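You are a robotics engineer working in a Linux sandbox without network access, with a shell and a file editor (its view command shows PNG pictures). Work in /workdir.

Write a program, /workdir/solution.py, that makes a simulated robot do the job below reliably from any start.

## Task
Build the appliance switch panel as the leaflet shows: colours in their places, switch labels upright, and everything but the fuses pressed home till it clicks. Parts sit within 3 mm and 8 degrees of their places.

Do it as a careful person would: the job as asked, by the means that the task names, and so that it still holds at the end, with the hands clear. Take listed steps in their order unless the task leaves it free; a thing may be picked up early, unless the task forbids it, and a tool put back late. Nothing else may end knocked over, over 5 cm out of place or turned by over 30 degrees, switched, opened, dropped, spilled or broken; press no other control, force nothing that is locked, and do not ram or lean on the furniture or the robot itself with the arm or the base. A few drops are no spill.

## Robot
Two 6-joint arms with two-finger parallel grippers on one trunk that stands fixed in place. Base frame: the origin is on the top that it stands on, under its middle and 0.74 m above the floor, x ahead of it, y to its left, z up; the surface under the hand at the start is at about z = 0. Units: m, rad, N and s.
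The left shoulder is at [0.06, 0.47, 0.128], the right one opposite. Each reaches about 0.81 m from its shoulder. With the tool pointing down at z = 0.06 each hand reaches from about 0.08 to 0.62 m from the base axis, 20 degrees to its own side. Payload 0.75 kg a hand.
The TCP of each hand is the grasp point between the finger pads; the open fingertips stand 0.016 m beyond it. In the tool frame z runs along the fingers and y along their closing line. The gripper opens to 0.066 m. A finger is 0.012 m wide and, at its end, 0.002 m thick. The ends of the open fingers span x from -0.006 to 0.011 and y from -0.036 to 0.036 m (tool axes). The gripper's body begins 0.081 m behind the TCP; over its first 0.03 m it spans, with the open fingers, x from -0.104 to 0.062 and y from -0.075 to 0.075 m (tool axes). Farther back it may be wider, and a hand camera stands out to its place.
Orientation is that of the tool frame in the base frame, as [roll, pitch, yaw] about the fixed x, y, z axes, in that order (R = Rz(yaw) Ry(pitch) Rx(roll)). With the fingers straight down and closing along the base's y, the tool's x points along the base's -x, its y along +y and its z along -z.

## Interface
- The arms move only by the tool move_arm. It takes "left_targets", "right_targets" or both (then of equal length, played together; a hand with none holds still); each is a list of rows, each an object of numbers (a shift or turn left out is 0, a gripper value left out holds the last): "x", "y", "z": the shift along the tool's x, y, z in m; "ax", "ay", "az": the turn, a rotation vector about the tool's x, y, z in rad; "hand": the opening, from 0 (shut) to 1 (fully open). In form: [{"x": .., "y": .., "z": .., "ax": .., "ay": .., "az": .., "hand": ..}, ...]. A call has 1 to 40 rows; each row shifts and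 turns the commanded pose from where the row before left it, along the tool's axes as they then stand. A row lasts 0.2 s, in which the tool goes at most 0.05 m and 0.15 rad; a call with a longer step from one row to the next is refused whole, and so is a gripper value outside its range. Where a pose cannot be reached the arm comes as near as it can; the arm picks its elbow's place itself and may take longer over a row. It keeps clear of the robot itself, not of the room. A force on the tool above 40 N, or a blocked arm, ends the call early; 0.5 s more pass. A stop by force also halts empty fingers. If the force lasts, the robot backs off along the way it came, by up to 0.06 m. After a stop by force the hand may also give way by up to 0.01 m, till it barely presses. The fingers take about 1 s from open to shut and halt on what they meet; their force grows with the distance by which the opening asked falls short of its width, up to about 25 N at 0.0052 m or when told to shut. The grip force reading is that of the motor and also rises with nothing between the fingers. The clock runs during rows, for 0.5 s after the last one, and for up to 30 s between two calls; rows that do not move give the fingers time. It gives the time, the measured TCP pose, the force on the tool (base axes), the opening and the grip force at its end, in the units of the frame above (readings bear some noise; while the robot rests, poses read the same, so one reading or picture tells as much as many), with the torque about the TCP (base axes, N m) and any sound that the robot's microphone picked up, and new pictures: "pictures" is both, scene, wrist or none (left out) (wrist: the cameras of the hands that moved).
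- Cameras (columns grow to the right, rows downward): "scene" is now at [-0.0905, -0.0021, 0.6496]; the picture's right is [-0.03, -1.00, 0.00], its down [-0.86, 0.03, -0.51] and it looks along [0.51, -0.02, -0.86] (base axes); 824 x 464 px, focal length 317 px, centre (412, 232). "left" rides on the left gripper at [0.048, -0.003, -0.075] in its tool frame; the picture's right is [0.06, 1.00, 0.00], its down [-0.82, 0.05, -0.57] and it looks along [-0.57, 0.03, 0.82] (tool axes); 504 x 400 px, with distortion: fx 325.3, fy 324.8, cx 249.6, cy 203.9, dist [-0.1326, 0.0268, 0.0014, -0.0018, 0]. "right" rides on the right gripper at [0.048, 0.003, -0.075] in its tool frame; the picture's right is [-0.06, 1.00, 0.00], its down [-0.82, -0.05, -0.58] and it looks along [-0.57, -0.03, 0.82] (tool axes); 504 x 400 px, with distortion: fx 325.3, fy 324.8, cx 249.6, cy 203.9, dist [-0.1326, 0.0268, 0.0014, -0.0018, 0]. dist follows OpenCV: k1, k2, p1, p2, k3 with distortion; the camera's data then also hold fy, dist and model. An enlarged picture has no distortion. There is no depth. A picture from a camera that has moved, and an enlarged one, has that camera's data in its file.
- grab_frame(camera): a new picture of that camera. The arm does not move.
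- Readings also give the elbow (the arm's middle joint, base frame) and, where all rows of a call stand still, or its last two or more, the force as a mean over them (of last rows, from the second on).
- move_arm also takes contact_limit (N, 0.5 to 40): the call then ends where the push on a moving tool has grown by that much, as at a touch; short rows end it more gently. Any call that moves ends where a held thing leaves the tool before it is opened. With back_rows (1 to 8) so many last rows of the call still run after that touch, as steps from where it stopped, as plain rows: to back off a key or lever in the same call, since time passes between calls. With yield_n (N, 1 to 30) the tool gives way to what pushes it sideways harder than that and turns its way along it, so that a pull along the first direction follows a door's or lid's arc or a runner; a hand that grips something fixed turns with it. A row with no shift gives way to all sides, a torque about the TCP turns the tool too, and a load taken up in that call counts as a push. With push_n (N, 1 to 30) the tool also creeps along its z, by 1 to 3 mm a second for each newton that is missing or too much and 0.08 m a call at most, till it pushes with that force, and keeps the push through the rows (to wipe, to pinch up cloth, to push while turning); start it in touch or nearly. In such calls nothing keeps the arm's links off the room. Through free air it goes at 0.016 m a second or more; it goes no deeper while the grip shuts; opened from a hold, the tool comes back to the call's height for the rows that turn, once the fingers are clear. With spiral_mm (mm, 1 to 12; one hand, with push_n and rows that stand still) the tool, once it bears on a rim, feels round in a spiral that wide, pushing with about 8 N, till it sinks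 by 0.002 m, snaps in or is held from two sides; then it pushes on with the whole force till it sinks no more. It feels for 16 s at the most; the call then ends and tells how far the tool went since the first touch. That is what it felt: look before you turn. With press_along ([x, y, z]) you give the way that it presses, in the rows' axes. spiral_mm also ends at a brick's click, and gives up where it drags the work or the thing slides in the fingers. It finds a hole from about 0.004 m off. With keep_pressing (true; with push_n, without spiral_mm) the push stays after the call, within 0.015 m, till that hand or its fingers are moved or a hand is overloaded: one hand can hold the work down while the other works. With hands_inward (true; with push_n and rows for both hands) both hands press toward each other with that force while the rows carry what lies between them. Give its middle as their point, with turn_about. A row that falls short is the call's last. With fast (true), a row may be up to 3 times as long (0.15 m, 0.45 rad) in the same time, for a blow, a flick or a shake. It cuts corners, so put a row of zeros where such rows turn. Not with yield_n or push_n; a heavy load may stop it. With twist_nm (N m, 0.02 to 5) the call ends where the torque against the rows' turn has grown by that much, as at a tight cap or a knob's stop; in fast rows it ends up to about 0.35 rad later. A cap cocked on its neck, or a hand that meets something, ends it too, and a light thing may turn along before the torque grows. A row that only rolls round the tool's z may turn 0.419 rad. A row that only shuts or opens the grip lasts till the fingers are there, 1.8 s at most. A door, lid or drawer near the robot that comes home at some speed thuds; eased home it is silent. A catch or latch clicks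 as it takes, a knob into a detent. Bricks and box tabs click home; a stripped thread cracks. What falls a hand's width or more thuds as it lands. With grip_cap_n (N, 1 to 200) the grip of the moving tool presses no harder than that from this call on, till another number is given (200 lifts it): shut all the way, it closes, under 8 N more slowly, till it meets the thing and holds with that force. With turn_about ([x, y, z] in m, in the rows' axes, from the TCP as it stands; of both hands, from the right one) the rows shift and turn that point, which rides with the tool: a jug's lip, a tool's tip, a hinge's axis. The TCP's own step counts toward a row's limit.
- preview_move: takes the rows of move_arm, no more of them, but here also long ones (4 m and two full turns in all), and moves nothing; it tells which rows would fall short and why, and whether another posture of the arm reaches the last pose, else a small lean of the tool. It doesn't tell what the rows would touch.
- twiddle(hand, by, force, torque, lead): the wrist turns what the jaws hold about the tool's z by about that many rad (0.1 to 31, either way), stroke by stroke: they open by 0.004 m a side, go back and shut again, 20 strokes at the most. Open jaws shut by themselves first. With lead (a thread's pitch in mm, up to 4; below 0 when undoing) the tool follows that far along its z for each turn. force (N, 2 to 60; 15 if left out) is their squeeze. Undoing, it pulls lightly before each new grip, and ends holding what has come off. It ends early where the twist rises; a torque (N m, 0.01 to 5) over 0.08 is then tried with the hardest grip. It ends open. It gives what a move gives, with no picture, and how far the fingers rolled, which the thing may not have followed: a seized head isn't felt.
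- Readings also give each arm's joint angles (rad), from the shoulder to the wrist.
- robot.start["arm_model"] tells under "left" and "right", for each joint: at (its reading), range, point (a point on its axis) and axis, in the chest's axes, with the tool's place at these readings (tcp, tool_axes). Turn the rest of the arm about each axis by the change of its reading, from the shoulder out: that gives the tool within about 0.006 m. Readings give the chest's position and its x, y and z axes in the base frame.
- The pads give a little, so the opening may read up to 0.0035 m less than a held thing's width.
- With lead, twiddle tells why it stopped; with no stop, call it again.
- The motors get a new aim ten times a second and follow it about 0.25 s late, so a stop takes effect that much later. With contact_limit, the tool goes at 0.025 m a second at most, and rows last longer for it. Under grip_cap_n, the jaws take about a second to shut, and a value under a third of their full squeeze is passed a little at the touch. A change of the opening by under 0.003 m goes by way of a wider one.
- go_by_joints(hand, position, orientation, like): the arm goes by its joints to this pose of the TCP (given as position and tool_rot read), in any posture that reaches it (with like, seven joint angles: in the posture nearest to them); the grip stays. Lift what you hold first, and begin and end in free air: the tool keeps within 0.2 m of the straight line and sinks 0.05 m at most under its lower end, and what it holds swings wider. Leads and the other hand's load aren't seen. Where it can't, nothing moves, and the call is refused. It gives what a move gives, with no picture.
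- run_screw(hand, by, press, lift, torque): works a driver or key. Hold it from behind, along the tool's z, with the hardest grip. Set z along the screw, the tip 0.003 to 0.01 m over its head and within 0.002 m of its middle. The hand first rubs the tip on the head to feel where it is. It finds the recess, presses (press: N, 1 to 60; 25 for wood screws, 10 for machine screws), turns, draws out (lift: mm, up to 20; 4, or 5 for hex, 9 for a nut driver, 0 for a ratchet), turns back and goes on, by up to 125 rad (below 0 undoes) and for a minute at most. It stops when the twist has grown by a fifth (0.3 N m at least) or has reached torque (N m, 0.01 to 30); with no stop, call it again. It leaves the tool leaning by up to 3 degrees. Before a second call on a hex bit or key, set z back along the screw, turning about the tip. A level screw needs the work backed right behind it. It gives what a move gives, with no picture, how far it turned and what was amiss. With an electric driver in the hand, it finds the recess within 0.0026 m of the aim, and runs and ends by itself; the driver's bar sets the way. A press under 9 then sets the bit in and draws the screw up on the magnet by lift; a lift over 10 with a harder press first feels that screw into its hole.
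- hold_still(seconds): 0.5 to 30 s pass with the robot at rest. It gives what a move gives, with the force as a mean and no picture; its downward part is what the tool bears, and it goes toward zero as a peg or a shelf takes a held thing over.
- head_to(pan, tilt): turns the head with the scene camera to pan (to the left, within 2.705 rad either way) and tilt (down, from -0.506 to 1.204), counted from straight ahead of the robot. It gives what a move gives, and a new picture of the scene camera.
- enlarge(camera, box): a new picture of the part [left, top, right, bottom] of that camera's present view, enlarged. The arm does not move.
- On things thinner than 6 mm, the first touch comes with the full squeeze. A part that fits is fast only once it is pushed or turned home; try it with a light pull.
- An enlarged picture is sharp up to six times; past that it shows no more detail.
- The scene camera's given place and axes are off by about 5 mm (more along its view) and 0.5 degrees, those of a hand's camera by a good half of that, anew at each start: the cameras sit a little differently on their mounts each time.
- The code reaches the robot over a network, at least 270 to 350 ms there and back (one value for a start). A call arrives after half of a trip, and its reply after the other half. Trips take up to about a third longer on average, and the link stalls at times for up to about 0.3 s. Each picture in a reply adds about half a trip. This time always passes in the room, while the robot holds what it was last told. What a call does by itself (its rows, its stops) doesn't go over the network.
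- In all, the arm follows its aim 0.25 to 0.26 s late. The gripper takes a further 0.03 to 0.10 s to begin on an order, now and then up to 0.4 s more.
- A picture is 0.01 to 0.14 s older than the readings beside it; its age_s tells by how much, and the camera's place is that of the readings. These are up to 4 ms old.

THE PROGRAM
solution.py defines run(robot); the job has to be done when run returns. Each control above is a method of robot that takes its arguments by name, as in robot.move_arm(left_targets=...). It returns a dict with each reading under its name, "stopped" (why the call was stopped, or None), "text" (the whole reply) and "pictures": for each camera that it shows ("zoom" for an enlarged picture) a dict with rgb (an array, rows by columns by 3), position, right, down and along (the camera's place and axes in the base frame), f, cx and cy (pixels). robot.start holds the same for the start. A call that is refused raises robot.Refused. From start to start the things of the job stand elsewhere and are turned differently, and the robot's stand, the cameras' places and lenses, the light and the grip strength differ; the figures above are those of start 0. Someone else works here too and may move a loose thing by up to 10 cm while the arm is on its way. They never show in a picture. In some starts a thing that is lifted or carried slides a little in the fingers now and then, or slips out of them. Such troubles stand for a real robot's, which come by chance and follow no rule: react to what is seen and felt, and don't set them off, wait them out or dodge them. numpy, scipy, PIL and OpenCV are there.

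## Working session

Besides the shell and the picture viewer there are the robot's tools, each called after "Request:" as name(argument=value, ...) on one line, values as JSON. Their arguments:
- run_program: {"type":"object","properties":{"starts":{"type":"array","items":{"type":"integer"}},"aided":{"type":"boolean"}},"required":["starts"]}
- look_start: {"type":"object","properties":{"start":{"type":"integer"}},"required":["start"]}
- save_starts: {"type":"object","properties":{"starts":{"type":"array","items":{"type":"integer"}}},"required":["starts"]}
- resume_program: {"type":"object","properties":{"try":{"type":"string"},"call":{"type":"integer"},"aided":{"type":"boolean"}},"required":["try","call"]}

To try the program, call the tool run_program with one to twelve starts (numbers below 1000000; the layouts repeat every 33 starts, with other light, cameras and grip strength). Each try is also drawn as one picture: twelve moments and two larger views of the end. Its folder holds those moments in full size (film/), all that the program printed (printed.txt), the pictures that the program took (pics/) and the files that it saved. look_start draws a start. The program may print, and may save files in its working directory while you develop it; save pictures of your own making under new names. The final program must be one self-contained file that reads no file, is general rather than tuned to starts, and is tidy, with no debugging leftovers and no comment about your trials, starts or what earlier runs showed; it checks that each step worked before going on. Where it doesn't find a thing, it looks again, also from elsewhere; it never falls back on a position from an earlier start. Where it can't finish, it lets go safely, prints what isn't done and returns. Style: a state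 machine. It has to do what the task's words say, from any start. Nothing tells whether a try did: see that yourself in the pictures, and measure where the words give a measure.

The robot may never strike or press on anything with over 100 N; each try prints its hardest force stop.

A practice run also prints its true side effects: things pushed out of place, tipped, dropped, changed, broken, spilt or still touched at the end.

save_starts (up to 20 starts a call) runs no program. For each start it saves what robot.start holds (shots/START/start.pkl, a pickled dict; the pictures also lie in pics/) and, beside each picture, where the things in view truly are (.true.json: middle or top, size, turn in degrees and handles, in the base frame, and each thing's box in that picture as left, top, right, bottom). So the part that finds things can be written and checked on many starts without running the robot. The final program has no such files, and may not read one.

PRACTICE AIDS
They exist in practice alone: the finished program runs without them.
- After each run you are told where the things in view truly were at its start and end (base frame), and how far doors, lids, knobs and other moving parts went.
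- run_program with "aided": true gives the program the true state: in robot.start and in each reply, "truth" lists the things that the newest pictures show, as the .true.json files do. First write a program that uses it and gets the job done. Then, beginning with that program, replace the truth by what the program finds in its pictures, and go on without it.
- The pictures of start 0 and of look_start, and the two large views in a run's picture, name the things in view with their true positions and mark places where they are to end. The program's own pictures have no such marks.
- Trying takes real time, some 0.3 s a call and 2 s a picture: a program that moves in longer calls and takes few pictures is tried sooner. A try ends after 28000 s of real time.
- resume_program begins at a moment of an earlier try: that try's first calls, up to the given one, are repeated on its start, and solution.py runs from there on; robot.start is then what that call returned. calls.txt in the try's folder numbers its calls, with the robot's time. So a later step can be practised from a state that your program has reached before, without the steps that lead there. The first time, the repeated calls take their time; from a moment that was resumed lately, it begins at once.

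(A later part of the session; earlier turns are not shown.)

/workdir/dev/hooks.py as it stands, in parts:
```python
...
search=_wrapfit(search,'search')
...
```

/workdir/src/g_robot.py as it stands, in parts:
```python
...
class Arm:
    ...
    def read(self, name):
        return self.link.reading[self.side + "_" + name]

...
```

```bash
cd /workdir; grep -h -B1 "## push cap" runs/031_start*/log.txt | grep -v "^--" | awk '{ if ($2=="ramp") {n=NF; s=""; for(i=(n-3>3?n-3:3);i<=n;i++) s=s" "$i; r=s} else print $4,$5,$6,$7,$8,$9,$10,$11,$12,$13,$14,$15,$16,$17,$18,$19,"|",r }' | head -70
```

```text
cap 45 r tilt 1 elb 0.95 owed 1 steps 10 S1P0 last    |  0.5,1.6,0.8/-4,4 0.6,1.5,0.6/3,10 -0.4,2.1,1.7/-6,-1*snap -0.1,2.2,6.0/-4,-1
cap -45 r tilt 0 elb 1.40 owed 2 steps 22 S2P0 last snap   |  -0.1,-0.8,-0.1/1,10 -0.4,-0.7,0.0/-1,8 -0.3,-0.8,0.0/-2,8 1.7,-0.4,1.8/1,0*snap
cap 15 r tilt 1 elb 1.16 owed 1 steps 14 S1P0 last    |  -1.0,0.7,-0.1/-1,7 -1.1,0.7,-0.2/4,11 -1.4,0.8,-0.9/6,14*snap -1.4,0.8,-0.8/1,0
cap -15 r tilt 0 elb 1.29 owed 1 steps 8 S1P0 last    |  -0.9,0.2,2.1/1,2 -1.2,0.2,0.0/-2,4 -0.8,0.3,0.1/-1,1*snap 0.1,-0.2,2.4/1,-0
cap 45 r tilt 1 elb 1.01 owed 1 steps 7 S1P1 last pop   |  -1.4,-0.1,0.3/-4,6 -1.4,-0.1,0.2/-1,8 -1.3,-0.3,-0.5/-0,6*snap -0.5,-0.3,-0.1/3,1*pop
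cap 45 r tilt 0 elb 0.96 owed 3 steps 15 S4P2 last snap   |  3.4,-2.4,0.4/1,8 4.2,-2.4,0.2/1,10 3.9,-2.4,-0.8/2,12*snap+pop+pop 3.7,-2.9,-0.3/-3,-1*snap
cap 45 r tilt 0 elb 0.97 owed 1 steps 16 S1P0 last    |  -0.7,0.9,0.4/-4,3 -0.8,1.0,0.3/-0,6 -0.5,1.1,-0.8/4,9*snap 0.4,0.8,1.6/-5,-2
cap -45 r tilt 0 elb 1.43 owed 1 steps 11 S1P0 last    |  -2.0,1.6,-0.3/3,8 -1.9,1.6,-0.4/3,11 -1.8,1.8,-0.9/2,8*snap -1.7,2.0,-0.7/2,2
cap 15 r tilt 0 elb 1.15 owed 2 steps 8 S2P0 last    |  -2.5,2.2,0.5/-3,0 -2.2,2.2,0.4/-2,3 -2.3,2.2,2.1/-7,-1*snap+snap -2.2,0.8,3.5/-4,-3
cap -15 r tilt 0 elb 1.28 owed 0 steps 0 S0P0 last    |  -0.0,1.6,2.8/-1,-1 -0.2,0.7,3.0/-3,-1
cap 45 l tilt 1 elb 0.95 owed 1 steps 14 S1P0 last    |  0.5,0.2,0.2/-2,5 0.5,0.3,0.4/4,8 0.8,0.2,-0.9/8,12*snap 0.1,0.1,-0.0/-5,-2
cap -45 r tilt 0 elb 0.95 owed 1 steps 14 S1P0 last    |  -0.9,0.2,-0.1/1,7 -0.7,0.2,-0.2/2,10 -1.1,0.3,-1.0/4,12*snap -0.7,-0.3,0.9/-2,-1
cap 15 l tilt 6 elb 0.91 owed 1 steps 17 S1P1 last pop   |  -1.3,0.5,0.2/-3,6 -1.2,0.6,0.2/-2,7 -0.8,0.9,-0.5/0,10*snap 0.3,0.9,2.3/3,0*pop
cap 15 l tilt 6 elb 0.93 owed 2 steps 12 S2P1 last pop   |  -1.0,-0.4,0.3/-2,5 0.3,-0.2,0.2/3,10 -0.2,-0.3,-0.7/1,9*snap -0.5,-0.4,-0.1/-2,-1*pop
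cap 15 l tilt 7 elb 0.93 owed 1 steps 17 S1P0 last    |  -0.4,-0.3,0.1/2,9 -0.2,-0.2,0.1/1,10 0.1,-0.1,-0.9/4,11*snap 0.5,-0.4,-0.3/5,1
cap 45 r tilt 11 elb 0.94 owed 1 steps 1 S1P0 last    |  -1.5,-0.5,0.6/4,2 -1.8,-0.3,3.3/-7,-2*snap -1.4,-0.2,7.6/-5,-2
cap -45 r tilt 0 elb 1.22 owed 1 steps 16 S1P0 last    |  0.2,-0.7,-0.4/2,9 0.1,-0.7,-0.5/3,11 0.0,-0.5,-1.2/3,11*snap 0.6,-1.2,-1.1/-1,-0
cap -15 r tilt 0 elb 1.05 owed 1 steps 24 S1P0 last snap   |  -0.4,1.2,-0.0/2,10 -0.4,1.0,0.1/-4,8 -0.7,0.9,0.1/-4,6 0.6,-0.0,1.0/3,0*snap
cap -45 r tilt 0 elb 1.32 owed 1 steps 13 S1P0 last    |  -2.1,-0.2,0.1/1,6 -2.1,-0.1,-0.1/4,10 -2.5,-0.3,-0.9/1,6*snap -2.4,-0.6,0.4/-2,-2
cap 15 l tilt 1 elb 1.15 owed 1 steps 14 S1P0 last    |  0.5,-0.8,0.1/-1,6 0.4,-1.0,-0.1/4,10 0.1,-0.7,-0.9/-1,5*snap 0.3,-0.8,-0.7/-1,-0
cap -15 r tilt 1 elb 1.13 owed 1 steps 9 S1P0 last    |  -0.7,0.2,0.3/-6,2 -0.6,0.2,0.2/-3,4 -1.3,-0.1,0.5/-1,1*snap -1.1,-0.8,1.2/1,-1
cap 45 l tilt 1 elb 1.33 owed 1 steps 16 S1P0 last    |  -1.0,0.8,-0.2/0,6 -1.1,0.8,-0.3/2,9 -1.0,0.7,-1.2/1,5*snap 0.4,0.5,1.6/-1,-0
cap 45 l tilt 1 elb 1.00 owed 2 steps 15 S2P0 last    |  0.2,0.5,-0.6/4,9 -0.0,0.5,-0.7/-2,5 -0.1,0.4,-1.6/6,12*snap -0.4,0.7,-0.7/3,0
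cap -45 r tilt 0 elb 0.98 owed 1 steps 12 S1P0 last    |  -0.4,-0.3,0.2/2,9 -0.4,-0.4,-0.0/3,11 -0.8,-0.4,-1.0/6,15*snap -1.5,0.2,0.4/3,1
cap 15 l tilt 6 elb 0.95 owed 3 steps 12 S3P0 last    |  -0.5,0.8,-0.0/-0,4 -0.5,0.8,-0.1/2,6 -1.1,0.6,-1.1/6,11*snap -1.2,2.3,-0.7/2,1
cap -15 r tilt 5 elb 0.90 owed 1 steps 21 S0P0 last    |  -2.1,-1.4,-1.3/3,15 -2.1,-1.4,-1.3/-3,11 -2.2,-1.4,-1.3/-6,8 -2.6,-1.3,2.7/1,-0
cap 15 l tilt 6 elb 0.93 owed 2 steps 12 S1P0 last    |  -0.8,1.1,-0.1/4,7 -0.6,1.0,-0.2/4,10 -1.1,1.0,-1.2/-0,5*snap -0.3,1.1,-0.1/6,1
cap -15 r tilt 6 elb 0.92 owed 1 steps 17 S1P0 last    |  -0.8,-0.1,0.7/-4,4 -0.9,-0.2,0.2/4,9 -0.6,-0.3,-0.5/7,13*snap 0.2,0.2,0.6/4,1
cap 45 r tilt 0 elb 0.89 owed 1 steps 14 S1P0 last    |  -2.0,-0.4,-0.1/2,9 -1.9,-0.5,-0.2/2,10 -2.2,-0.3,-1.1/-5,2*snap -1.3,-0.3,1.2/-1,-0
cap -45 r tilt 1 elb 1.40 owed 1 steps 14 S1P0 last    |  0.9,0.4,-0.2/-4,5 0.9,0.4,-0.3/-0,7 0.2,0.2,-1.2/4,9*snap 0.4,-1.2,-0.8/-2,-1
cap -15 r tilt 0 elb 1.27 owed 1 steps 13 S1P0 last    |  0.3,0.1,-0.4/2,10 0.1,0.1,-0.5/4,11 -0.2,0.1,-1.4/4,10*snap -0.7,-0.8,-1.0/-1,-1
cap 15 r tilt 1 elb 1.09 owed 1 steps 17 S1P1 last pop   |  -1.1,-1.1,0.3/-2,4 -1.1,-1.1,0.3/0,5 -1.4,-1.2,-0.5/4,12*snap -1.0,-1.2,-0.3/-1,-1*pop
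cap 15 r tilt 0 elb 1.09 owed 2 steps 19 S0P0 last    |  1.2,1.1,-0.0/-5,9 1.3,1.1,-0.1/4,16 1.3,1.1,-0.0/5,19 1.2,0.1,0.2/-3,-0
cap -15 r tilt 1 elb 1.26 owed 3 steps 20 S0P0 last    |  -2.5,1.5,-0.8/2,9 -2.5,1.5,-0.9/3,13 -2.5,1.6,-0.8/-3,8 -1.5,-0.1,1.9/-3,-2
cap -15 r tilt 0 elb 1.26 owed 3 steps 17 S2P0 last    |  -0.6,-1.0,0.0/0,8 -0.6,-1.1,-0.1/2,10 -0.5,-1.3,-0.8/2,10*snap 0.0,-1.9,0.4/-4,-2
cap 15 r tilt 2 elb 1.11 owed 2 steps 20 S0P0 last    |  1.7,-0.9,4.7/-4,9 1.7,-0.9,4.6/0,13 2.0,-1.1,4.5/0,16 1.9,-1.4,4.8/5,5
cap 45 r tilt 3 elb 0.98 owed 4 steps 14 S2P1 last snap   |  -0.4,0.5,-0.8/-0,7 -0.3,0.5,-0.9/-1,9 -0.2,0.5,-1.0/3,15*pop -0.3,0.5,-0.8/8,5*snap
cap 45 r tilt 3 elb 0.97 owed 3 steps 11 S1P1 last snap   |  -0.1,-1.0,-1.2/0,7 0.0,-1.0,-1.2/3,12 -0.1,-0.9,-1.2/-3,7*pop 0.1,-1.1,-1.0/2,4*snap
cap 45 r tilt 3 elb 0.97 owed 4 steps 12 S2P1 last    |  0.5,0.4,0.5/-1,8 0.5,0.3,0.4/0,11 0.6,0.3,0.4/2,14*pop 0.7,0.7,0.6/-0,0
cap 45 r tilt 3 elb 0.98 owed 3 steps 16 S1P1 last snap   |  -0.7,-1.1,0.1/-3,8 -0.7,-1.1,0.1/0,11 -0.7,-1.1,0.0/4,18*pop -1.1,-1.3,0.3/2,2*snap
cap -45 r tilt 0 elb 1.42 owed 4 steps 21 S1P1 last snap   |  -1.1,-0.0,-2.8/0,12 -1.0,-0.1,-2.8/-0,13 -1.1,-0.0,-2.9/2,15*pop -0.8,-0.2,-2.5/-1,0*snap
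cap -45 r tilt 1 elb 1.40 owed 6 steps 20 S3P0 last    |  -1.8,-2.3,-2.0/1,10 -1.8,-2.2,-2.0/-1,9 -2.0,-2.0,-2.7/3,9*snap -1.4,-2.4,-2.2/1,0
cap -15 r tilt 1 elb 1.24 owed 4 steps 19 S0P0 last    |  -0.4,1.0,-1.9/-5,12 -0.3,1.1,-2.0/-4,13 -0.3,1.1,-2.0/-3,15 1.0,0.5,-0.6/1,0
cap 15 r tilt 0 elb 1.10 owed 4 steps 19 S0P0 last    |  0.2,0.1,-0.1/-3,10 0.2,0.1,-0.1/-3,11 0.3,0.3,-0.1/-3,12 0.5,0.3,0.4/-0,1
cap 45 l tilt 0 elb 0.95 owed 1 steps 14 S1P0 last    |  -0.6,1.6,0.4/-2,4 -0.6,1.6,0.3/3,8 -0.4,1.3,-0.6/3,9*snap 0.4,2.2,1.5/-5,-2
cap -45 r tilt 1 elb 0.90 owed 1 steps 18 S1P0 last    |  0.6,-1.7,-0.2/0,8 0.9,-1.8,-0.2/3,10 0.3,-1.8,-1.2/5,15*snap 1.6,-1.3,0.6/-5,-2
cap 15 l tilt 5 elb 0.90 owed 1 steps 19 S1P0 last    |  -1.7,0.3,0.5/-0,4 -1.7,0.4,0.4/2,6 -1.9,0.3,-0.7/4,11*snap -0.8,0.6,3.1/-5,-2
cap -15 r tilt 7 elb 0.92 owed 0 steps 0 S0P0 last    |  1.7,0.5,1.3/-5,-1 0.6,0.3,1.3/2,1
cap 45 l tilt 1 elb 0.94 owed 1 steps 13 S1P0 last    |  -2.3,0.8,0.1/4,7 -2.3,0.8,-0.0/6,10 -2.3,1.0,-1.2/6,9*snap -2.4,1.7,-0.6/-1,-1
cap -45 r tilt 1 elb 0.91 owed 1 steps 14 S1P1 last    |  -0.3,-2.2,0.4/2,5 -0.2,-2.2,0.2/2,8 -0.3,-2.2,-0.9/3,10*snap+pop 0.4,-3.0,2.9/-2,-1
cap -45 r tilt 0 elb 0.88 owed 1 steps 2 S1P0 last    |  0.5,1.2,0.7/1,0 0.4,1.3,0.5/1,2 0.3,1.3,0.7/-6,-2*snap 0.0,1.3,3.0/-6,-2
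cap 15 l tilt 8 elb 0.95 owed 1 steps 14 S1P1 last pop   |  -2.7,-0.6,-0.9/6,10 -2.8,-0.7,-0.6/-0,6 -2.2,-0.7,-1.1/6,9*snap -2.2,-0.7,-1.1/4,2*pop
cap 15 l tilt 8 elb 0.95 owed 1 steps 8 S1P0 last    |  -0.7,0.8,0.2/-3,4 -0.7,0.8,0.1/-2,4 -0.4,0.9,-1.1/4,10*snap -0.4,1.0,-0.9/3,4
cap -15 r tilt 9 elb 0.95 owed 1 steps 5 S1P1 last pop   |  -0.1,-0.6,0.2/-1,7 0.1,-0.7,0.2/2,8 -0.4,-0.7,-0.7/2,12*snap -0.4,-0.6,-0.6/1,1*pop
cap -15 r tilt 8 elb 0.93 owed 2 steps 12 S1P0 last    |  -0.4,0.1,0.4/2,9 -0.4,0.2,0.3/4,11 -0.6,0.3,-0.6/0,9*snap -0.3,0.4,-0.4/-1,-0
cap 15 l tilt 8 elb 0.95 owed 2 steps 7 S1P0 last    |  -1.9,0.2,-0.6/0,3 -1.9,0.0,-1.1/0,2 -1.9,-0.1,-1.8/2,9*snap -1.7,-0.1,-1.4/-4,-0
cap 15 l tilt 8 elb 0.93 owed 2 steps 15 S1P0 last    |  0.0,2.5,-1.6/-5,12 0.0,2.5,-1.7/0,18 0.0,2.5,-1.6/-6,14 0.2,3.5,-0.9/-1,-0
cap -15 r tilt 8 elb 0.94 owed 4 steps 17 S3P0 last    |  -1.6,-0.0,0.7/-4,7 -1.3,-0.0,0.7/-1,10 -0.8,-0.2,-0.1/0,9*snap -0.6,0.1,-0.0/3,2
cap -45 r tilt 1 elb 0.93 owed 4 steps 6 S3P0 last    |  -0.3,-0.0,-0.9/6,8*snap+snap -0.2,-0.0,-0.9/5,9 -0.4,0.2,-1.8/7,9*snap -0.6,0.0,-1.0/-5,-2
cap 45 l tilt 1 elb 0.91 owed 2 steps 17 S1P0 last    |  -0.7,-0.3,-0.1/-1,8 -0.7,-0.3,-0.2/-1,10 -0.8,-0.1,-1.3/2,16*snap -0.3,-0.1,-0.5/-3,-1
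cap 15 l tilt 10 elb 0.98 owed 1 steps 10 S1P1 last    |  -0.4,0.8,1.0/-4,8 -0.3,0.8,1.0/-3,9 -0.2,0.5,-0.2/-1,10*snap+pop 0.3,0.7,4.0/-8,-2
cap 15 l tilt 9 elb 0.99 owed 3 steps 8 S3P0 last    |  -0.7,-0.5,-0.3/3,10 -0.6,-0.5,-0.3/5,10 -1.1,-0.7,-1.1/6,12*snap -1.3,-0.7,-1.1/3,4
cap 45 r tilt 0 elb 1.02 owed 1 steps 9 S1P0 last    |  0.2,-0.3,0.1/2,5 0.0,-0.3,0.1/2,6 0.2,-0.4,-0.8/5,8*snap -0.7,-0.4,-0.3/-3,-2
cap -45 r tilt 0 elb 1.45 owed 1 steps 18 S1P1 last pop   |  -1.5,1.4,-0.2/2,8 -1.3,1.3,-0.3/1,10 -1.0,1.3,-1.3/2,10*snap -0.6,1.6,-1.0/0,0*pop
cap -45 r tilt 1 elb 1.44 owed 1 steps 20 S1P0 last    |  -1.8,-0.7,-0.0/-2,7 -1.7,-0.7,-0.1/1,10 -1.8,-0.4,-1.0/0,9*snap -0.5,-0.3,-0.5/-1,-1
cap 15 r tilt 0 elb 1.17 owed 1 steps 9 S1P0 last    |  0.4,-0.4,0.9/-0,1 0.2,-0.4,0.1/2,4 -0.7,-0.4,0.5/-5,1*snap -0.7,-0.7,1.6/-1,-1
cap -15 r tilt 1 elb 1.31 owed 1 steps 12 S1P0 last    |  -2.3,0.9,0.6/-1,3 -2.1,0.8,0.5/1,5 -3.2,0.8,0.7/-4,1*snap -2.3,0.7,2.2/4,1
```

```bash
cd /workdir; cat dev/x17.py; sed -n 1,60p dev/lab.py
```

```text
def run(robot):
    J=load_state(robot,'/workdir/runs/019_start35/state.pkl'); B=Lab(J)
    for y in (45,15,-45): B.bal(B.square(y))
    step=next(t for t in J.built if t.kind is CAP and t.y==-15); B.take(step,1.3); B.toss(-.075,0)
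    B.hold(-15,-2.5,BARREL); B.twist((.5,1,1.5,2,3,4,6,8,12)); B.drop('twist barrel')
    J.mend.__func__ and None
    h=B.L.catches(); J.come_over(carry(J.home(),EZ*36*MM),17.2*MM); J.push_home(carry(J.home(),EZ*36*MM),1,10); J.clear_off(); say('## barrel press',B.L.catches()-h)
    B.hold(15); B.twist((.5,1,1.5,2,3,4,6,8,12)); B.drop('twist cap')
    B.bal(B.square(15))
    B.S.park(B.arm)

# reduced build: fuse row only; caps are left loose; then the lab runs
_ls=leaflet_stages
def leaflet_stages():
    s=_ls(); return [s[0][1:],s[2],s[3][1:],s[4],s[5]]
_rel=Job.release
def release(self):
    m=self.move
    if m.step.kind is not CAP: return _rel(self)
    m.arm.send([],hand=m.grip.width+6*MM,still=1); self.clear_off()
    self.built.append(m.step); self.station.parts.remove(m.part); self.station.panel=panel_shape(self.built)
    say('## cap placed',m.step.y,dict(self.link.heard)); return self.plan if self.pending() else self.finish
Job.release=release
_aud=Job.audit
def audit(self):
    if any(s.kind is CAP for s in self.built): return self.survey
    n=_aud(self)
    return self.plan if n==self.survey and self.pending() and self.move.step in self.built and not self.missing() else n
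Job.audit=audit
def save_state(J,name):
    S=J.station
    pickle.dump(dict(n=_Dev.n,state=S.calibration.state,spread=S.calibration.spread,heard=dict(J.link.heard),fix={k:f for k,(s,f) in S.fixtures.items()},
        arms=[dict(shoulder=a.shoulder,mount=a.mount,aim=a.aim,exact=a.exact,fr=vars(a.friction)) for a in S.arms],
        built=[(s.kind.name,s.x,s.y) for s in J.built]),open(name,'wb'))
    say('## saved',name,'call',_Dev.n)
def load_state(robot,path):
    d=pickle.load(open(path,'rb')); J=Job.__new__(Job); S=J.station=Station.__new__(Station)
    S.link=J.link=Link(robot); S.calibration=Calibration(); S.calibration.state,S.calibration.spread=d['state'],d['spread']; S.link.heard.update(d['heard'])
    S.arms=[]
    for side,v in zip(SIDES,d['arms']):
        a=Arm.__new__(Arm); a.link,a.calibration,a.side=S.link,S.calibration,side; a.shoulder,a.mount,a.aim,a.exact,a.short=v['shoulder'],v['mount'],v['aim'],v['exact'],False
        a.friction=Friction(); vars(a.friction).update(v['fr']); S.arms.append(a)
    shapes={'leaflet':leaflet_shape,'fuse rack':fuse_rack_shape,'yoke rack':yoke_rack_shape}
    S.fixtures={k:(shapes[k](),f) for k,f in d['fix'].items()}; S.parts,S.clutter=[],[]
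    J.stages=leaflet_stages(); J.built=[s for st in J.stages for s in st if (s.kind.name,s.x,s.y) in d['built']]; S.panel=panel_shape(J.built)
    J.planner=Planner(S); J.tries=Counter(); J.doubts=0; J.remedies=None; J.searched=0; _Dev.job=J; _Dev.state='lab'
    return J
def f1(v): return '['+' '.join('%.2f'%x for x in np.asarray(v)*1e3)+']'
class Lab:
    def __init__(s,J): s.J=J; s.S=J.station; s.L=J.link; s.P=s.S.housing()
    def spot(s,x,y,z): return carry(s.P,np.array([x,y,z])*MM)
    def snd(s): return str(s.L.reading.get('heard') or '').replace(', ','+')
    def choose(s,x,y,yaws=None):
        p=s.spot(x,y,43); ways=[]
        for arm in s.S.arms:
            b=math.atan2(*(p-arm.shoulder)[1::-1])
            for yaw in ([b] if yaws is None else yaws):
                for t in range(5,41,5):
                    rot=tool_rot(yaw,t*DEG); T=press_frame(p,rot); c=strain(arm,T,.85)+((t-5)/15)**2
                    if np.isfinite(c) and hand_room(T,1*MM,s.S.obstacles())[1][0]>8*MM: ways.append((c,arm,rot,t))
        _,s.arm,s.rot,s.tilt=min(ways,key=lambda w:w[0])
    def look(s,x,y):
        v=s.S.travel(s.arm,press_frame(s.spot(x,y,66),s.rot),hand=OPEN,still=1,picture=True); p=s.S.see_panel(s.arm,v); s.P=s.S.housing() if p is None else p
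        return p is not None
    def miss(s,p): return carry(press_frame(p,s.rot),TIP)-s.arm.tip()
    def hover(s,p,opening=1,wait=14,height=7):
        arm=s.arm; goal=p+EZ*height*MM; out=[]
        arm.go(press_frame(goal+EZ*2*MM,s.rot),.008,hand=opening*MM,still=5); arm.settle()
        for k in range(4):
            a=arm.tip(); s.L.call('hold_still',seconds=wait); m=s.miss(goal); out.append('drift%s miss%s'%(f1(arm.tip()-a),f1(m)))
```

```bash
cd /workdir; cat src/e_kinds.py | sed -n 1,99p; for s in 36 42 50 34 46; do echo "== $s"; grep -n -B7 -A3 "heard: snap" runs/031_start$s/log.txt | grep -B8 -A2 "insert >" | cut -c1-150 | tail -12; done
```

```text
# ---------------------------------------------------------------- the parts and the order of work

@dataclass(eq=False)
class Kind:
    """A kind of part and how it is handled. Lengths in mm; heights from the part's underside."""

    name: str
    shape: Shape
    period: float   # the turn about its axis after which it looks the same; 0 if it is round
    home: float     # the height of its underside over the deck when it is home
    way_in: tuple   # how far above home it first meets the panel, enters its fit and is let go
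    hold: float     # the height at which the fingers take it
    floor: float    # the lowest that the fingertips may come beside it
    widths: tuple   # its widths there along x and y
    ledges: tuple   # the height at which it is pressed home and the opening for that; then the same under a cover
    stride: float = 4.0  # how far it is lowered at a time into its fit

    def __post_init__(self):
        self.entry, self.mouth, self.loose = np.array(self.way_in) * MM
        self.corners = np.vstack(self.shape.corners)
        self.size = np.ptp(self.corners, axis=0)
        self.centre = EZ * self.size[2] / 2
        self.long = self.size[1] > 0.1

    def alike(self):
        """The kinds that it may be mistaken for, itself included."""
        return next((kinds for kinds in (YOKES, COVERS) if self in kinds), [self])

    def turns(self, step):
        """The yaws at which it looks different."""
        return np.arange(0, self.period - 1e-6, step) if self.period else np.zeros(1)

    def twins(self):
        """Turns about its axis that change nothing."""
        return [flat_pose(0, 0, 0, yaw) for yaw in np.arange(0, 2 * math.pi - 1e-6, self.period or 15 * DEG)]


YOKES = [Kind(name + " yoke", yoke_shape(name == "fuse"), 2 * math.pi, 0, (11, 11, 6), 4.5, 0, (46, None), ((8, 38),))
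         for name in ("switch", "fuse")]
COVERS = [Kind(name + " cover", cover_shape(name == "fuse"), math.pi, 0.5, (17, 10.5, 6), 8, 3, (52, None), ((13, 43),))
          for name in ("switch", "fuse")]
SWITCH = Kind("switch", switch_shape(), 2 * math.pi, -14, (22, 22, 14), 32, 27.3, (32.2, 22.1), ((24, 33.8), (35, 28.4)))
BARREL = Kind("barrel", barrel_shape(), 0, -14, (22, 22, 15), 32, 27.3, (21, None), ((24, 22.6), (36, 17.2)))
FUSE = Kind("fuse", fuse_shape(), 0, 1, (26, 26, 18), 31, 25, (10, None), ((38, 3),), 2.0)
CAP = Kind("cap", cap_shape(), 0, 22, (19, 5, 3.3), 13, 7, (22, None), ((20, 13),), 2.0)

CIRCUITS = ("orange", "blue", "green", "yellow")
RATINGS = ("brown", "black", "brown", "red")


@dataclass(eq=False)
class Step:
    """One part of the panel: its kind, its colour and its place on the deck in mm."""

    kind: Kind
    colour: str
    x: float
    y: float = 0.0

    def __post_init__(self):
        self.slot = pose(np.array([self.x, self.y, self.kind.home]) * MM)
        self.place = (self.x, self.y)

    def __str__(self):
        place = "" if self.kind.long else " for place %d" % (SLOTS.index(self.y) + 1)
        return "%s %s%s" % (self.colour, self.kind.name, place)


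def leaflet_stages():
    """The leaflet's stages in their order; within a stage the order is free."""
    def row(kind, colours, x):
        return [Step(kind, colour, x, y) for colour, y in zip(colours, SLOTS)]

    def pair(kinds, colour):
        return [Step(kind, colour, x) for kind, x in zip(kinds, (-ROW, ROW))]

    return [pair(YOKES, "grey"), row(SWITCH, CIRCUITS, -ROW), row(BARREL, CIRCUITS, ROW), pair(COVERS, "white"),
            row(FUSE, RATINGS, ROW), sorted(row(CAP, ["black"] * 4, ROW), key=lambda step: -abs(step.y))]


def panel_shape(steps):
    """The housing with these steps' parts in their places."""
    shape = housing_shape()
    for step in steps:
        shape.join(step.kind.shape, step.slot)
    return shape


@dataclass(eq=False)
class Part:
    """A loose part where it was last seen."""

    kind: Kind
    colour: str
    frame: np.ndarray
    score: float = 0.0

    def middle(self):
        return carry(self.frame, self.kind.centre)
== 36
--
408:[654]    !! heard: snap, snap
409-[655]   ramp -1.3,1.9,2.3/2,0 -1.3,1.9,2.2/2,1 -1.3,1.8,2.1/1,1 -1.5,1.7,1.5/-1,-0 -2.9,2.3,1.0/-5,-1 -2.6,2.2,0.9/-5,0 -2.5,2.2,0.5/-3,0 -2.2,2.2
410-[655]   ## push cap 15 r tilt 0 elb 1.15 owed 2 steps 8 S2P0 last 
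411-[656] press > inspect  
--
436-[680]   creep [-0.1 -0.4 -2. ]  > [-0.5 -0.6 -2.2] rel [-0.4 -0.3  3.9  0.4] F [2. 2. 2.]
437-[681]   creep [ 0.4  0.3 -2. ]  > [ 0.6  0.8 -1.5] rel [0.2 0.6 2.4 0.4] F [2. 3. 3.]
438-[682]   rel 0.79 0.81 | 0.83 [ 0.   0.6  2.  -0.8  0.1  0.3] F [2. 1. 2.]
439-[682] insert > release  
440-[683] release > inspect  
441-[685] inspect > hover share 0.82 [ 0.   0.4  0.6  0.2 -0.2 -0. ] 
== 42
330-[400] insert > release  
331:[401]    !! heard: snap
332-[401] release > inspect  
333-[403] inspect > audit share 0.84 [ 0.2  0.7  0.3  1.4 -0.  -0. ] 
334-[403] audit > survey  
--
363-[428]   creep [-0.7 -0.3 -2. ]  > [-0.8 -0.  -2.4] rel [-0.   0.3  4.9  0.5] F [-2. -2.  1.]
364-[429]   creep [ 0.  -0.3 -2. ]  > [-0.4 -0.1 -1.9] rel [-0.5  0.1  3.   0.5] F [0. 0. 2.]
365-[430]   rel 0.81 0.81 | 0.85 [-0.4  0.   2.7 -0.4  0.8  0.6] F [-1. -1.  2.]
366-[430] insert > release  
367-[431] release > inspect  
368-[433] inspect > hover share 0.82 [-0.1 -0.2  0.7 -0.9  0.5  0. ] 
== 50
--
340:[467]    !! heard: snap
341-[468]   ramp 0.2,-0.3,4.3/4,0 0.3,-0.2,4.3/3,1 -0.6,0.2,5.5/-5,-2 -0.6,0.1,5.4/0,1 -0.6,0.2,5.1/1,1 -2.0,0.2,1.0/1,1 -2.0,0.3,0.8/-4,1 -1.9,0.3,0.
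342-[468]   ## push cap 15 l tilt 5 elb 0.90 owed 1 steps 19 S1P0 last 
343-[469] press > inspect  
--
367-[495]   creep [-0.3 -0.5 -2. ]  > [-0.1 -0.6 -1.9] rel [ 0.2 -0.1  3.7 -0.3] F [1. 2. 3.]
368-[496]   creep [-0.2  0.1 -2. ]  > [ 0.3  0.4 -0.9] rel [ 0.6  0.4  2.9 -0.3] F [2. 3. 4.]
369-[497]   rel 0.73 0.75 | 0.80 [ 0.3  0.5  2.4 -0.  -0.1 -0.3] F [2. 4. 4.]
370-[497] insert > release  
371-[498] release > inspect  
372-[500] inspect > hover share 0.78 [ 0.   1.   0.6  0.3  0.2 -0. ] 
== 34
--
341:[451]    !! heard: snap
342-[452]   ramp 0.2,0.8,4.1/-0,-0 0.6,1.1,3.6/0,0 0.3,1.2,3.5/-1,0 -0.2,0.9,2.3/2,2 -1.2,0.8,0.0/-3,1 -1.2,0.7,-0.1/0,5 -1.0,0.7,0.0/-3,2 -1.0,0.7,-0
343-[452]   ## push cap 15 r tilt 1 elb 1.16 owed 1 steps 14 S1P0 last 
344-[453] press > inspect  
--
366-[474]   creep [-0. -0. -2.]  > [-0.1 -0.2 -3.5] rel [-0.1 -0.2  4.3 -0.1] F [-1. -1.  2.]
367-[475]   creep [ 0.1  0.2 -2. ]  > [ 0.8  1.1 -2.4] rel [ 0.7  0.9  1.9 -0.1] F [1. 0. 3.]
368-[476]   rel 0.73 0.74 | 0.85 [ 0.7  0.7  1.6 -0.1  0.  -0.1] F [-1.  2.  2.]
369-[476] insert > release  
370-[477] release > inspect  
371-[479] inspect > hover share 0.81 [ 0.1  0.7  0.   0.6  0.1 -0. ] 
== 46
--
377:[534]    !! heard: snap
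378-[535]   ramp 0.2,0.3,3.7/2,0 -0.7,0.4,3.9/-3,-1 -0.6,0.5,3.9/0,1 -0.5,0.4,3.6/2,2 -0.5,-0.1,3.3/-1,1 -0.5,0.1,1.9/-0,2 -0.5,0.2,0.7/1,2 -0.7,0.2,0
379-[535]   ## push cap -15 r tilt 1 elb 1.13 owed 1 steps 9 S1P0 last 
380-[536] press > inspect  
--
401-[556]   creep [-0.1  0.3 -2. ]  > [ 0.1  0.1 -1.4] rel [ 0.2 -0.2  4.1  0.1] F [0. 2. 2.]
402-[557]   creep [-0.2  0.2 -2. ]  > [ 0.3  0.6 -1.2] rel [0.5 0.4 2.9 0.2] F [0. 1. 2.]
403-[558]   rel 0.84 0.83 | 0.81 [ 0.3  0.4  2.5 -0.9 -0.1  0. ] F [0. 2. 3.]
404-[558] insert > release  
405-[559] release > inspect  
406-[561] inspect > hover share 0.85 [ 0.2  1.2  0.1 -0.  -0.3 -0. ] 
```

```bash
cd /workdir; python3 - <<'E'
import re,glob
for f in sorted(glob.glob('runs/031_start*/log.txt')):
    L=open(f).read().split('\n'); cur=None; out=[]
    for i,l in enumerate(L):
        if '== black cap' in l or ('== ' in l and ' cap ' in l): cur=i
        elif '== ' in l: cur=None
        if cur is not None and 'heard' in l:
            # next state line
            nx=next(x for x in L[i:] if re.search(r'\] \w+ > ',x))
            if 'press >' in nx or 'loosen' in nx: continue
            print(f[5:16],l.strip()[:40],'|',nx[:30],'|',L[i-1][:110],'|',L[i+1][:110])
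E
sed -n 440,450p runs/031_start36/log.txt | cut -c1-200; sed -n 370,378p runs/031_start50/log.txt | cut -c1-200
```

```text
031_start34 [372]    !! heard: pop | [375] insert > release   | [371]   creep [-0.3 -0.8 -2. ]  > [ 0.1 -0.2 -0.5] rel [ 0.4  0.6 10.7  0.2] F [0. 1. 2.] | [372]   creep [-0.4 -0.6 -2. ] rub 1.0 > [-1.4 -1.7 -4.7] rel [-1.  -1.2  6.   0.2] F [-1. -1. -1.]
031_start36 [463]    !! heard: snap | [463] hover > press   | [460] loosen > hover   | [463] hover > press  
031_start36 [637]    !! heard: pop | [638] insert > release   | [636]   creep [ 0.4 -0.7 -2. ]  > [ 0.1  0.1 -0.1] rel [-0.3  0.8  3.4 -0.3] F [ 0. -0.  1.] | [637]   creep [ 0.3 -0.8 -2.2] rub 1.0 > [ 0.2  0.  -2.7] rel [-0.1  0.8  0.6 -0.5] F [ 0. -0.  2.]
031_start40 [600]    !! heard: snap | [600] release > inspect   | [599] insert > release   | [600] release > inspect  
031_start42 [401]    !! heard: snap | [401] release > inspect   | [400] insert > release   | [401] release > inspect  
031_start47 [564]    !! heard: pop | [566] insert > release   | [563]   creep [-0.8 -0.2 -2. ]  > [-0.  -0.  -0.5] rel [ 0.8  0.2  7.9 -0.5] F [ 0. -1.  2.] | [564]   creep [-0.8 -0.2 -2.7] rub 1.0 > [-1.3  1.3 -3.8] rel [-0.6  1.6  4.1 -0.2] F [-2.  1.  0.]
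031_start47 [614]    !! heard: pop | [616] insert > release   | [613]   creep [ 0.4 -0.2 -2. ]  > [ 0.2 -0.1 -0.6] rel [-0.2  0.1  6.8  0.2] F [-1. -1.  0.] | [614]   creep [ 0.2 -0.1 -2.5] rub 1.0 > [-0.8 -0.4 -3.4] rel [-1.  -0.3  3.4 -0. ] F [-3. -3. -1.]
031_start47 [659]    !! heard: pop, pop | [662] insert > release   | [658]   creep [ 0.2 -0.1 -3. ] rub 1.0 > [ 0.1  0.9 -0.4] rel [-0.1  1.1 10.7  0.8] F [2. 1. 9.] | [659]   creep [ 0.1 -1.1 -4. ] rub 1.5 > [-0.7 -1.9 -5.7] rel [-0.7 -0.8  5.   1. ] F [ 1. -0. -0.]
031_start47 [722]    !! heard: snap, pop | [723] insert > release   | [721]   creep [ 0.7  0.4 -2. ]  > [ 0.2  0.1 -0.4] rel [-0.5 -0.3  3.6 -0. ] F [1. 1. 2.] | [722]   creep [ 0.5  0.3 -2.7] rub 1.0 > [ 0.2 -0.4 -3.7] rel [-0.3 -0.7 -0.1 -0.2] F [-1. -2.  3.]
[683] release > inspect  
[685] inspect > hover share 0.82 [ 0.   0.4  0.6  0.2 -0.2 -0. ] 
[687] hover > press  
[689]    !! heard: snap
[691]   ramp -0.0,1.6,2.8/-1,-1 -0.2,0.7,3.0/-3,-1
[691]   ## push cap -15 r tilt 0 elb 1.28 owed 0 steps 0 S0P0 last 
[692] press > inspect  
[694] inspect > audit share 0.85 [ 0.3  0.6  0.2  1.2 -0.4  0. ] 
[694] audit > survey  
[694] survey > finish 0 parts, missing [], clutter [[208.0, -363.0], [681.0, -620.0], [289.0, 148.0], [540.0, 60.0], [470.0, 401.0], [535.0, -48.0], [472.0, 42.0]] 
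[695] finish > None  
[497] insert > release  
[498] release > inspect  
[500] inspect > hover share 0.78 [ 0.   1.   0.6  0.3  0.2 -0. ] 
[502] hover > press  
[504]    !! heard: snap
[506]   ramp 1.7,0.5,1.3/-5,-1 0.6,0.3,1.3/2,1
[506]   ## push cap -15 r tilt 7 elb 0.92 owed 0 steps 0 S0P0 last 
[507] press > inspect  
[509] inspect > audit share 0.76 [ 0.3  1.  -0.1  0.2 -0.  -0. ] 
```

```bash
cd /workdir; cat > dev/pops.py <<'E'
import re,glob,sys
for f in sorted(glob.glob('runs/%s_start*/log.txt'%sys.argv[1])):
    L=open(f).read().split('\n'); cur=''; mend=False
    for i,l in enumerate(L):
        m=re.search(r'== (.*?) ->(.*?)\|',l)
        if m: cur=m.group(2).strip(); mend=False
        if '## ' in l and 'unclicked' in l: mend=True
        if 'heard' in l and ('pop' in l or 'thud' in l) and (not mend or len(sys.argv)>2):
            nx=next(x for x in L[i:] if re.search(r'\] \w+ > ',x))
            c=L[i+1] if 'creep' in L[i+1] else ''
            print(f[9:16],cur[:30].ljust(30),l.split('heard:')[1][:18].ljust(18),nx.split()[1].ljust(8),'M' if mend else ' ',re.sub(r'\s+',' ',c)[:100])
E
python3 dev/pops.py 031; echo; python3 dev/pops.py 017 | grep -v "cap.* press"; echo; python3 dev/pops.py 019
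```

```text
start34 black cap for place 4           pop               insert     [372] creep [-0.4 -0.6 -2. ] rub 1.0 > [-1.4 -1.7 -4.7] rel [-1. -1.2 6. 0.2] F [-1. -1. -1.]
start36 black cap for place 1           pop               press      
start36 black cap for place 2           pop               insert     [637] creep [ 0.3 -0.8 -2.2] rub 1.0 > [ 0.2 0. -2.7] rel [-0.1 0.8 0.6 -0.5] F [ 0. -0. 2.]
start40 black cap for place 2           pop               press      
start46 brown fuse for place 3          pop               insert     [317] creep [ 0. 0.2 -2.3] rub 1.0 > [-0.7 -0.6 -4.4] rel [-0.8 -0.8 18.8 0.8] F [ 0. -1. 1.]
start46 red fuse for place 4            pop               insert     [359] creep [ 0. 0. -2.] rub 1.0 > [-0.4 -1. -3.7] rel [-1.4 -2. 15.3 0.8] F [-1. -2. 0.]
start47 brown fuse for place 1          pop               insert     [235] creep [-0.2 -0.2 -3.4] rub 1.0 > [-1.1 -1.3 -6.4] rel [-1. -1.4 19. 0.4] F [-2. -3. -1.]
start47 brown fuse for place 3          pop               insert     [455] creep [-0.1 -0.6 -2.7] rub 1.0 > [-0.6 -1.1 -5.6] rel [-0.6 -0.8 18.2 0.5] F [-1. -2. -0.]
start47 black cap for place 1           pop               insert     [564] creep [-0.8 -0.2 -2.7] rub 1.0 > [-1.3 1.3 -3.8] rel [-0.6 1.6 4.1 -0.2] F [-2. 1. 0.]
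start47 black cap for place 4           pop               insert     [614] creep [ 0.2 -0.1 -2.5] rub 1.0 > [-0.8 -0.4 -3.4] rel [-1. -0.3 3.4 -0. ] F [-3. -3. -1.]
start47 black cap for place 2           pop, pop          insert     [659] creep [ 0.1 -1.1 -4. ] rub 1.5 > [-0.7 -1.9 -5.7] rel [-0.7 -0.8 5. 1. ] F [ 1. -0. -0.]
start47 black cap for place 3           snap, pop         insert     [722] creep [ 0.5 0.3 -2.7] rub 1.0 > [ 0.2 -0.4 -3.7] rel [-0.3 -0.7 -0.1 -0.2] F [-1. -2. 3.]
start48 black cap for place 2           pop               press      
start50 brown fuse for place 1          pop               insert     [227] creep [-0.6 -0.5 -3.4] rub 1.0 > [-0.5 -1.1 -6.2] rel [-0.1 -0.7 23. 0.1] F [-1. -2. 0.]
start51 white fuse cover                pop               bring      
start51 brown fuse for place 1          pop               insert     [284] creep [-0.2 -0. -3.4] rub 1.0 > [-0.9 -0.9 -6.6] rel [-0.9 -1. 19.9 -0.4] F [-3. -6. -2.]
start51 black cap for place 4           snap, pop         press      
start51 black cap for place 2           pop               press      
start51 black cap for place 3           pop               press      
start52 brown fuse for place 3          pop               insert     [308] creep [ 0.2 0.1 -2. ] rub 1.0 > [-0.4 -1.1 -3.9] rel [-0.8 -1.3 24.2 -0.1] F [1. 1. 3.]
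start52 black cap for place 4           pop               press      

start1/ green barrel for place 3        pop               press      [426] creep [0. 0. 5.] > [0.6 0.5 4.4] F [-2. -3. -5.]
start1/ black cap for place 1           pop               insert     [634] creep [ 0.5 -0.6 -4.4] rub 1.0 > [ 0.1 -0.8 -5.8] rel [-0.4 -0.2 2.8 0.2] F [ 1. -0. 2.]
start1/ black cap for place 1           pop               shake      
start1/ black cap for place 1           pop, pop          mend       
start1/ black cap for place 1           pop               mend       
start1/ black cap for place 1           pop               shake      [759] creep [0. 0. 3.] > [-0.3 -0.1 1.2] F [ 2. 1. -2.]
start1/ black cap for place 1           pop, snap         shake      
start1/ black cap for place 3           pop               shake      [968] creep [0. 0. 3.] > [-0.2 -0.3 3.8] F [ 1. -1. -5.]
start1/ black cap for place 3           pop, snap         shake      
start12 black cap for place 1           pop, pop, snap    shake      
start12 black cap for place 1           pop, pop          mend       
start12 black cap for place 1           pop               mend       
start12 black cap for place 1           pop               shake      [711] creep [0. 0. 3.] > [0.1 0.1 0.4] F [ 2. -2. -4.]
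start12 black cap for place 1           pop               mend       
start12 black cap for place 1           pop               mend       
start12 black cap for place 1           pop               shake      [851] creep [0. 0. 3.] > [-0.2 0.1 3.6] F [-2. 2. -4.]
start12 black cap for place 1           pop               shake      [974] creep [0. 0. 3.] > [0.1 0.1 3.9] F [ 0. 0. -4.]
start12 black cap for place 1           pop               mend       
start12 black cap for place 1           pop               mend       
start12 black cap for place 1           pop               shake      [1116] creep [0. 0. 3.] > [-0.5 0.4 5.3] F [ 1. 0. -4.]
start12 black cap for place 2           pop, snap         insert     [1152] creep [ 0.5 -0.1 -4.5] > [ 0.4 0.4 -4.4] rel [-0.2 0.6 5.1 -0.3] F [0. 1. 2.]
start12 black cap for place 2           pop               shake      
start12 black cap for place 3           pop               shake      
start12 black cap for place 3           pop               shake      [1319] creep [0. 0. 3.] > [ 0.5 -1.2 6.9] F [ 0. 0. -5.]
start12 black cap for place 3           pop               shake      
start12 black cap for place 3           pop               shake      [1437] creep [0. 0. 3.] > [ 0.5 -0.3 7.6] F [ 0. 0. -5.]
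start12 black cap for place 3           pop               shake      [1544] creep [0. 0. 3.] > [ 0.6 -1.6 8.1] F [ 0. 1. -5.]
start12 black cap for place 3           pop, pop          shake      
start12 black cap for place 3           pop               mend       [1572] creep [0. 0. 5.] > [ 0.3 -0.2 12.2] F [-1. 1. -3.]
start12 black cap for place 3           pop, pop, pop     shake      
start12 black cap for place 3           pop               mend       [1596] creep [0. 0. 5.] > [ 1.6 -1. 15.8] F [ 2. -2. -1.]
start12 black cap for place 3           pop, snap         shake      
start12 black cap for place 3           snap, pop         mend       [1703] creep [0. 0. 5.] > [-0.3 -0.4 5.3] F [-1. -2. -2.]
start12 black cap for place 3           pop               shake      [1713] creep [0. 0. 3.] > [ 1.2 -1.1 8.8] F [-1. 0. -5.]
start12 black cap for place 4           pop               mend       
start12 black cap for place 4           pop, pop          shake      
start12 black cap for place 4           snap, pop         mend       [1830] creep [0. 0. 5.] > [0.3 1. 6.7] F [ 0. 0. -1.]
start12 black cap for place 4           pop               shake      
start12 black cap for place 4           snap, pop         shake      [1840] creep [0. 0. 3.] > [ 1.7 -1.8 12.3] F [ 1. -0. -4.]
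start12 black cap for place 4           pop               mend       [1881] creep [0. 0. 5.] > [0.4 0.4 6.9] F [-1. -0. -2.]
start12 black cap for place 4           pop               mend       
start12 black cap for place 4           pop               shake      [1937] creep [0. 0. 3.] > [ 1. -0.4 10.3] F [-1. 2. -5.]
start14 black cap for place 2           pop, snap         shake      
start14 black cap for place 2           pop, pop          shake      
start14 black cap for place 2           snap, pop         mend       [750] creep [0. 0. 5.] > [ 1.8 -1.5 9.7] F [ 0. 0. -2.]
start14 black cap for place 2           pop               shake      [758] creep [0. 0. 3.] > [0.5 0.3 1.9] F [-2. 4. -6.]
start14 black cap for place 2           pop, snap, snap   shake      
start14 black cap for place 3           pop, pop          shake      
start16 black cap for place 1           pop               shake      
start16 black cap for place 1           pop               mend       
start16 black cap for place 1           pop               mend       [685] creep [0. 0. 5.] > [-0.9 -0.8 1.7] F [ 0. -1. -3.]
start16 black cap for place 1           pop               mend       
start16 black cap for place 1           pop               shake      [717] creep [0. 0. 3.] > [-0.1 -0.1 1.9] F [-0. 1. -5.]
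start16 black cap for place 1           pop               mend       
start16 black cap for place 1           pop               shake      
start16 black cap for place 1           pop               mend       
start16 black cap for place 1           pop               shake      [840] creep [0. 0. 3.] > [-0.1 -0. 0.1] F [-0. -1. -4.]
start16 black cap for place 1           pop               mend       [925] creep [0. 0. 5.] > [-1.1 0.2 4.6] F [ 1. 1. -2.]
start16 black cap for place 1           pop               shake      [934] creep [0. 0. 3.] > [-0.3 -0. 0.6] F [ 3. 4. -3.]
start16 black cap for place 1           pop               mend       
start16 black cap for place 1           pop               mend       
start16 black cap for place 1           pop               shake      [1088] creep [0. 0. 3.] > [-0.3 0.1 1.7] F [-0. 1. -4.]
start17 black cap for place 1           pop, pop          shake      
start17 black cap for place 1           pop               mend       [618] creep [0. 0. 5.] > [0.3 0.6 4.7] F [ 0. -1. -3.]
start17 black cap for place 3           pop, snap         shake      
start17 black cap for place 4           pop               shake      
start17 black cap for place 4           pop               shake      
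start17 black cap for place 4           pop               mend       [816] creep [0. 0. 5.] > [ 0.2 -0.4 4.4] F [-2. -2. -2.]
start17 black cap for place 4           pop               shake      
start17 black cap for place 4           pop               mend       
start17 black cap for place 4           pop               shake      [872] creep [0. 0. 3.] > [-0.1 0.1 0.3] F [ 2. -1. -5.]
start17 black cap for place 4           pop               mend       
start17 black cap for place 4           pop               mend       
start17 black cap for place 4           pop               shake      [968] creep [0. 0. 3.] > [-0.2 0.2 1.6] F [ 1. 0. -5.]
start17 black cap for place 4           pop, snap         shake      
start17 black cap for place 4           pop, pop          shake      [1103] creep [0. 0. 3.] > [ 0.1 -0. 0.4] F [ 3. -1. -3.]
start17 black cap for place 4           pop               shake      
start17 black cap for place 4           pop               shake      
start17 black cap for place 4           pop               mend       
start17 black cap for place 4           pop               shake      [1180] creep [0. 0. 3.] > [-0.4 -0. 1.9] F [-0. 1. -4.]
start17 black cap for place 4           pop               mend       
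start17 black cap for place 4           pop, pop, snap    shake      
start18 black cap for place 1           pop               shake      
start18 black cap for place 1           pop               mend       
start18 black cap for place 1           pop               mend       [906] creep [0. 0. 5.] > [-1.3 -0. 5.1] F [-0. -2. -3.]
start18 black cap for place 1           pop               mend       
start18 black cap for place 1           pop               shake      [943] creep [0. 0. 3.] > [ 0.1 -0.2 1.3] F [ 2. 0. -2.]
start18 black cap for place 1           pop               mend       
start18 black cap for place 1           pop, snap         shake      
start18 black cap for place 1           pop, pop          shake      
start18 black cap for place 2           pop               shake      
start18 black cap for place 2           pop, pop          shake      [1225] creep [0. 0. 3.] > [ 1.1 -0.1 1.5] F [ 2. -5. -3.]
start18 black cap for place 2           snap, pop         shake      
start18 black cap for place 2           pop, pop          shake      
start19 black cap for place 1           pop               insert     [579] creep [-0.4 0.6 -4. ] > [-0.4 0.5 -4.3] rel [ 0. -0.1 5.5 0.1] F [2. 0. 2.]
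start19 black cap for place 1           pop, pop          shake      
start2/ black cap for place 2           pop               mend       [703] creep [0. 0. 5.] > [-0.7 1. 2.4] F [-1. 1. -3.]
start2/ black cap for place 2           pop               shake      [742] creep [0. 0. 3.] > [-0. -0.1 3. ] F [-2. 2. -3.]
start2/ black cap for place 2           pop               shake      [870] creep [0. 0. 3.] > [-0.2 0.2 2.8] F [-0. 2. -4.]
start2/ black cap for place 2           pop               mend       [958] creep [0. 0. 5.] > [0.8 0.7 2.1] F [-0. -1. -1.]
start2/ black cap for place 2           pop               shake      [967] creep [0. 0. 3.] > [-0.1 0.2 2.1] F [-0. -0. -5.]
start2/ black cap for place 2           pop               shake      
start2/ black cap for place 2           pop               mend       
start2/ black cap for place 2           pop               shake      
start2/ black cap for place 2           pop               shake      [1140] creep [0. 0. 3.] > [-0.2 0. 3. ] F [ 0. 1. -4.]
start5/ black cap for place 1           pop               mend       
start5/ black cap for place 1           pop               mend       [779] creep [0. 0. 5.] > [-1. -1.1 1.8] F [ 1. -1. -3.]
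start5/ black cap for place 1           pop               mend       
start5/ black cap for place 1           pop               shake      [810] creep [0. 0. 3.] > [-0.1 -0.1 1.8] F [-1. -1. -3.]
start5/ black cap for place 1           pop               mend       
start5/ black cap for place 1           pop               mend       
start5/ black cap for place 1           pop               shake      [902] creep [0. 0. 3.] > [-0.6 -0.4 1.3] F [ 1. 0. -4.]
start5/ black cap for place 1           pop               mend       [930] creep [0. 0. 5.] > [-0.4 0.1 4.2] F [-1. 0. -2.]
start5/ black cap for place 1           pop, snap, pop    shake      
start5/ black cap for place 1           pop               shake      [1032] creep [0. 0. 3.] > [-0.3 -0. 1.6] F [-1. -2. -2.]
start5/ black cap for place 1           pop               shake      
start5/ black cap for place 1           pop               shake      
start5/ black cap for place 1           pop               mend       [1125] creep [0. 0. 5.] > [ 0.4 -0.8 4.1] F [-2. -0. -2.]
start5/ black cap for place 1           pop               shake      
start5/ black cap for place 1           pop               mend       
start5/ black cap for place 1           pop               shake      [1189] creep [0. 0. 3.] > [-0.5 0.2 0.2] F [ 2. -0. -4.]
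start7/ brown fuse for place 3          pop               insert     [527] creep [ 0.3 0.7 -4. ] > [ 0.4 0.7 -2.9] rel [ 0.2 0.1 20.8 0.3] F [0. 1. 3.]
start8/ black cap for place 2           pop               shake      [763] creep [0. 0. 3.] > [-0.5 -0.4 1.1] F [-1. -0. -4.]
start8/ black cap for place 2           pop               mend       [852] creep [0. 0. 5.] > [-0.3 -0.3 4.3] F [-0. -1. -2.]
start8/ black cap for place 2           pop               shake      [890] creep [0. 0. 3.] > [-0.1 -0.2 0.4] F [-1. 1. -4.]
start8/ black cap for place 2           pop               shake      
start8/ black cap for place 2           pop               mend       
start8/ black cap for place 2           pop               shake      [1034] creep [0. 0. 3.] > [-0.8 -0.6 1.7] F [ 1. 2. -6.]
start8/ black cap for place 2           pop               shake      [1160] creep [0. 0. 3.] > [-0.5 -0.2 0.4] F [ 1. 0. -5.]
start9/ black cap for place 1           pop, snap, pop    shake      
start9/ black cap for place 1           snap, pop         mend       
start9/ black cap for place 1           pop               mend       
start9/ black cap for place 1           pop               mend       
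start9/ black cap for place 1           pop               shake      [678] creep [0. 0. 3.] > [0.1 0.2 1.1] F [ 2. 3. -1.]
start9/ black cap for place 1           pop               shake      
start9/ black cap for place 1           pop               mend       
start9/ black cap for place 1           pop               mend       
start9/ black cap for place 1           pop               shake      [802] creep [0. 0. 3.] > [-0.4 -0.4 3. ] F [-1. -1. -4.]
start9/ black cap for place 1           pop               shake      [922] creep [0. 0. 3.] > [-0.2 -0.2 3.1] F [-0. -1. -4.]
start9/ black cap for place 1           pop               shake      
start9/ black cap for place 1           pop               mend       
start9/ black cap for place 1           pop               mend       
start9/ black cap for place 1           pop, pop          shake      [1051] creep [0. 0. 3.] > [ 0.1 -0.2 3. ] F [ 0. -0. -4.]

start34 brown fuse for place 1          pop               insert     [202] creep [ 0.1 0.1 -4. ] > [ 0.1 -0.1 -4.4] rel [-0. -0.2 21. -0. ] F [2. 2. 2.]
start34 black cap for place 1           pop               insert     [650] creep [-0.4 0.3 -4.3] rub 1.0 > [-0.7 0.1 -6.3] rel [-0.3 -0.2 3.9 0.1] F [2. 2. 2.]
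start34 black cap for place 2           pop               insert     [671] creep [-0. 0.1 -4. ] rub 1.0 > [-1.4 -1.1 -5.3] rel [-1.4 -1.2 8.5 0.6] F [-2. -2. 0.]Traceback (most recent call last):
  File "/workdir/dev/pops.py", line 9, in <module>
    nx=next(x for x in L[i:] if re.search(r'\] \w+ > ',x))
StopIteration
```

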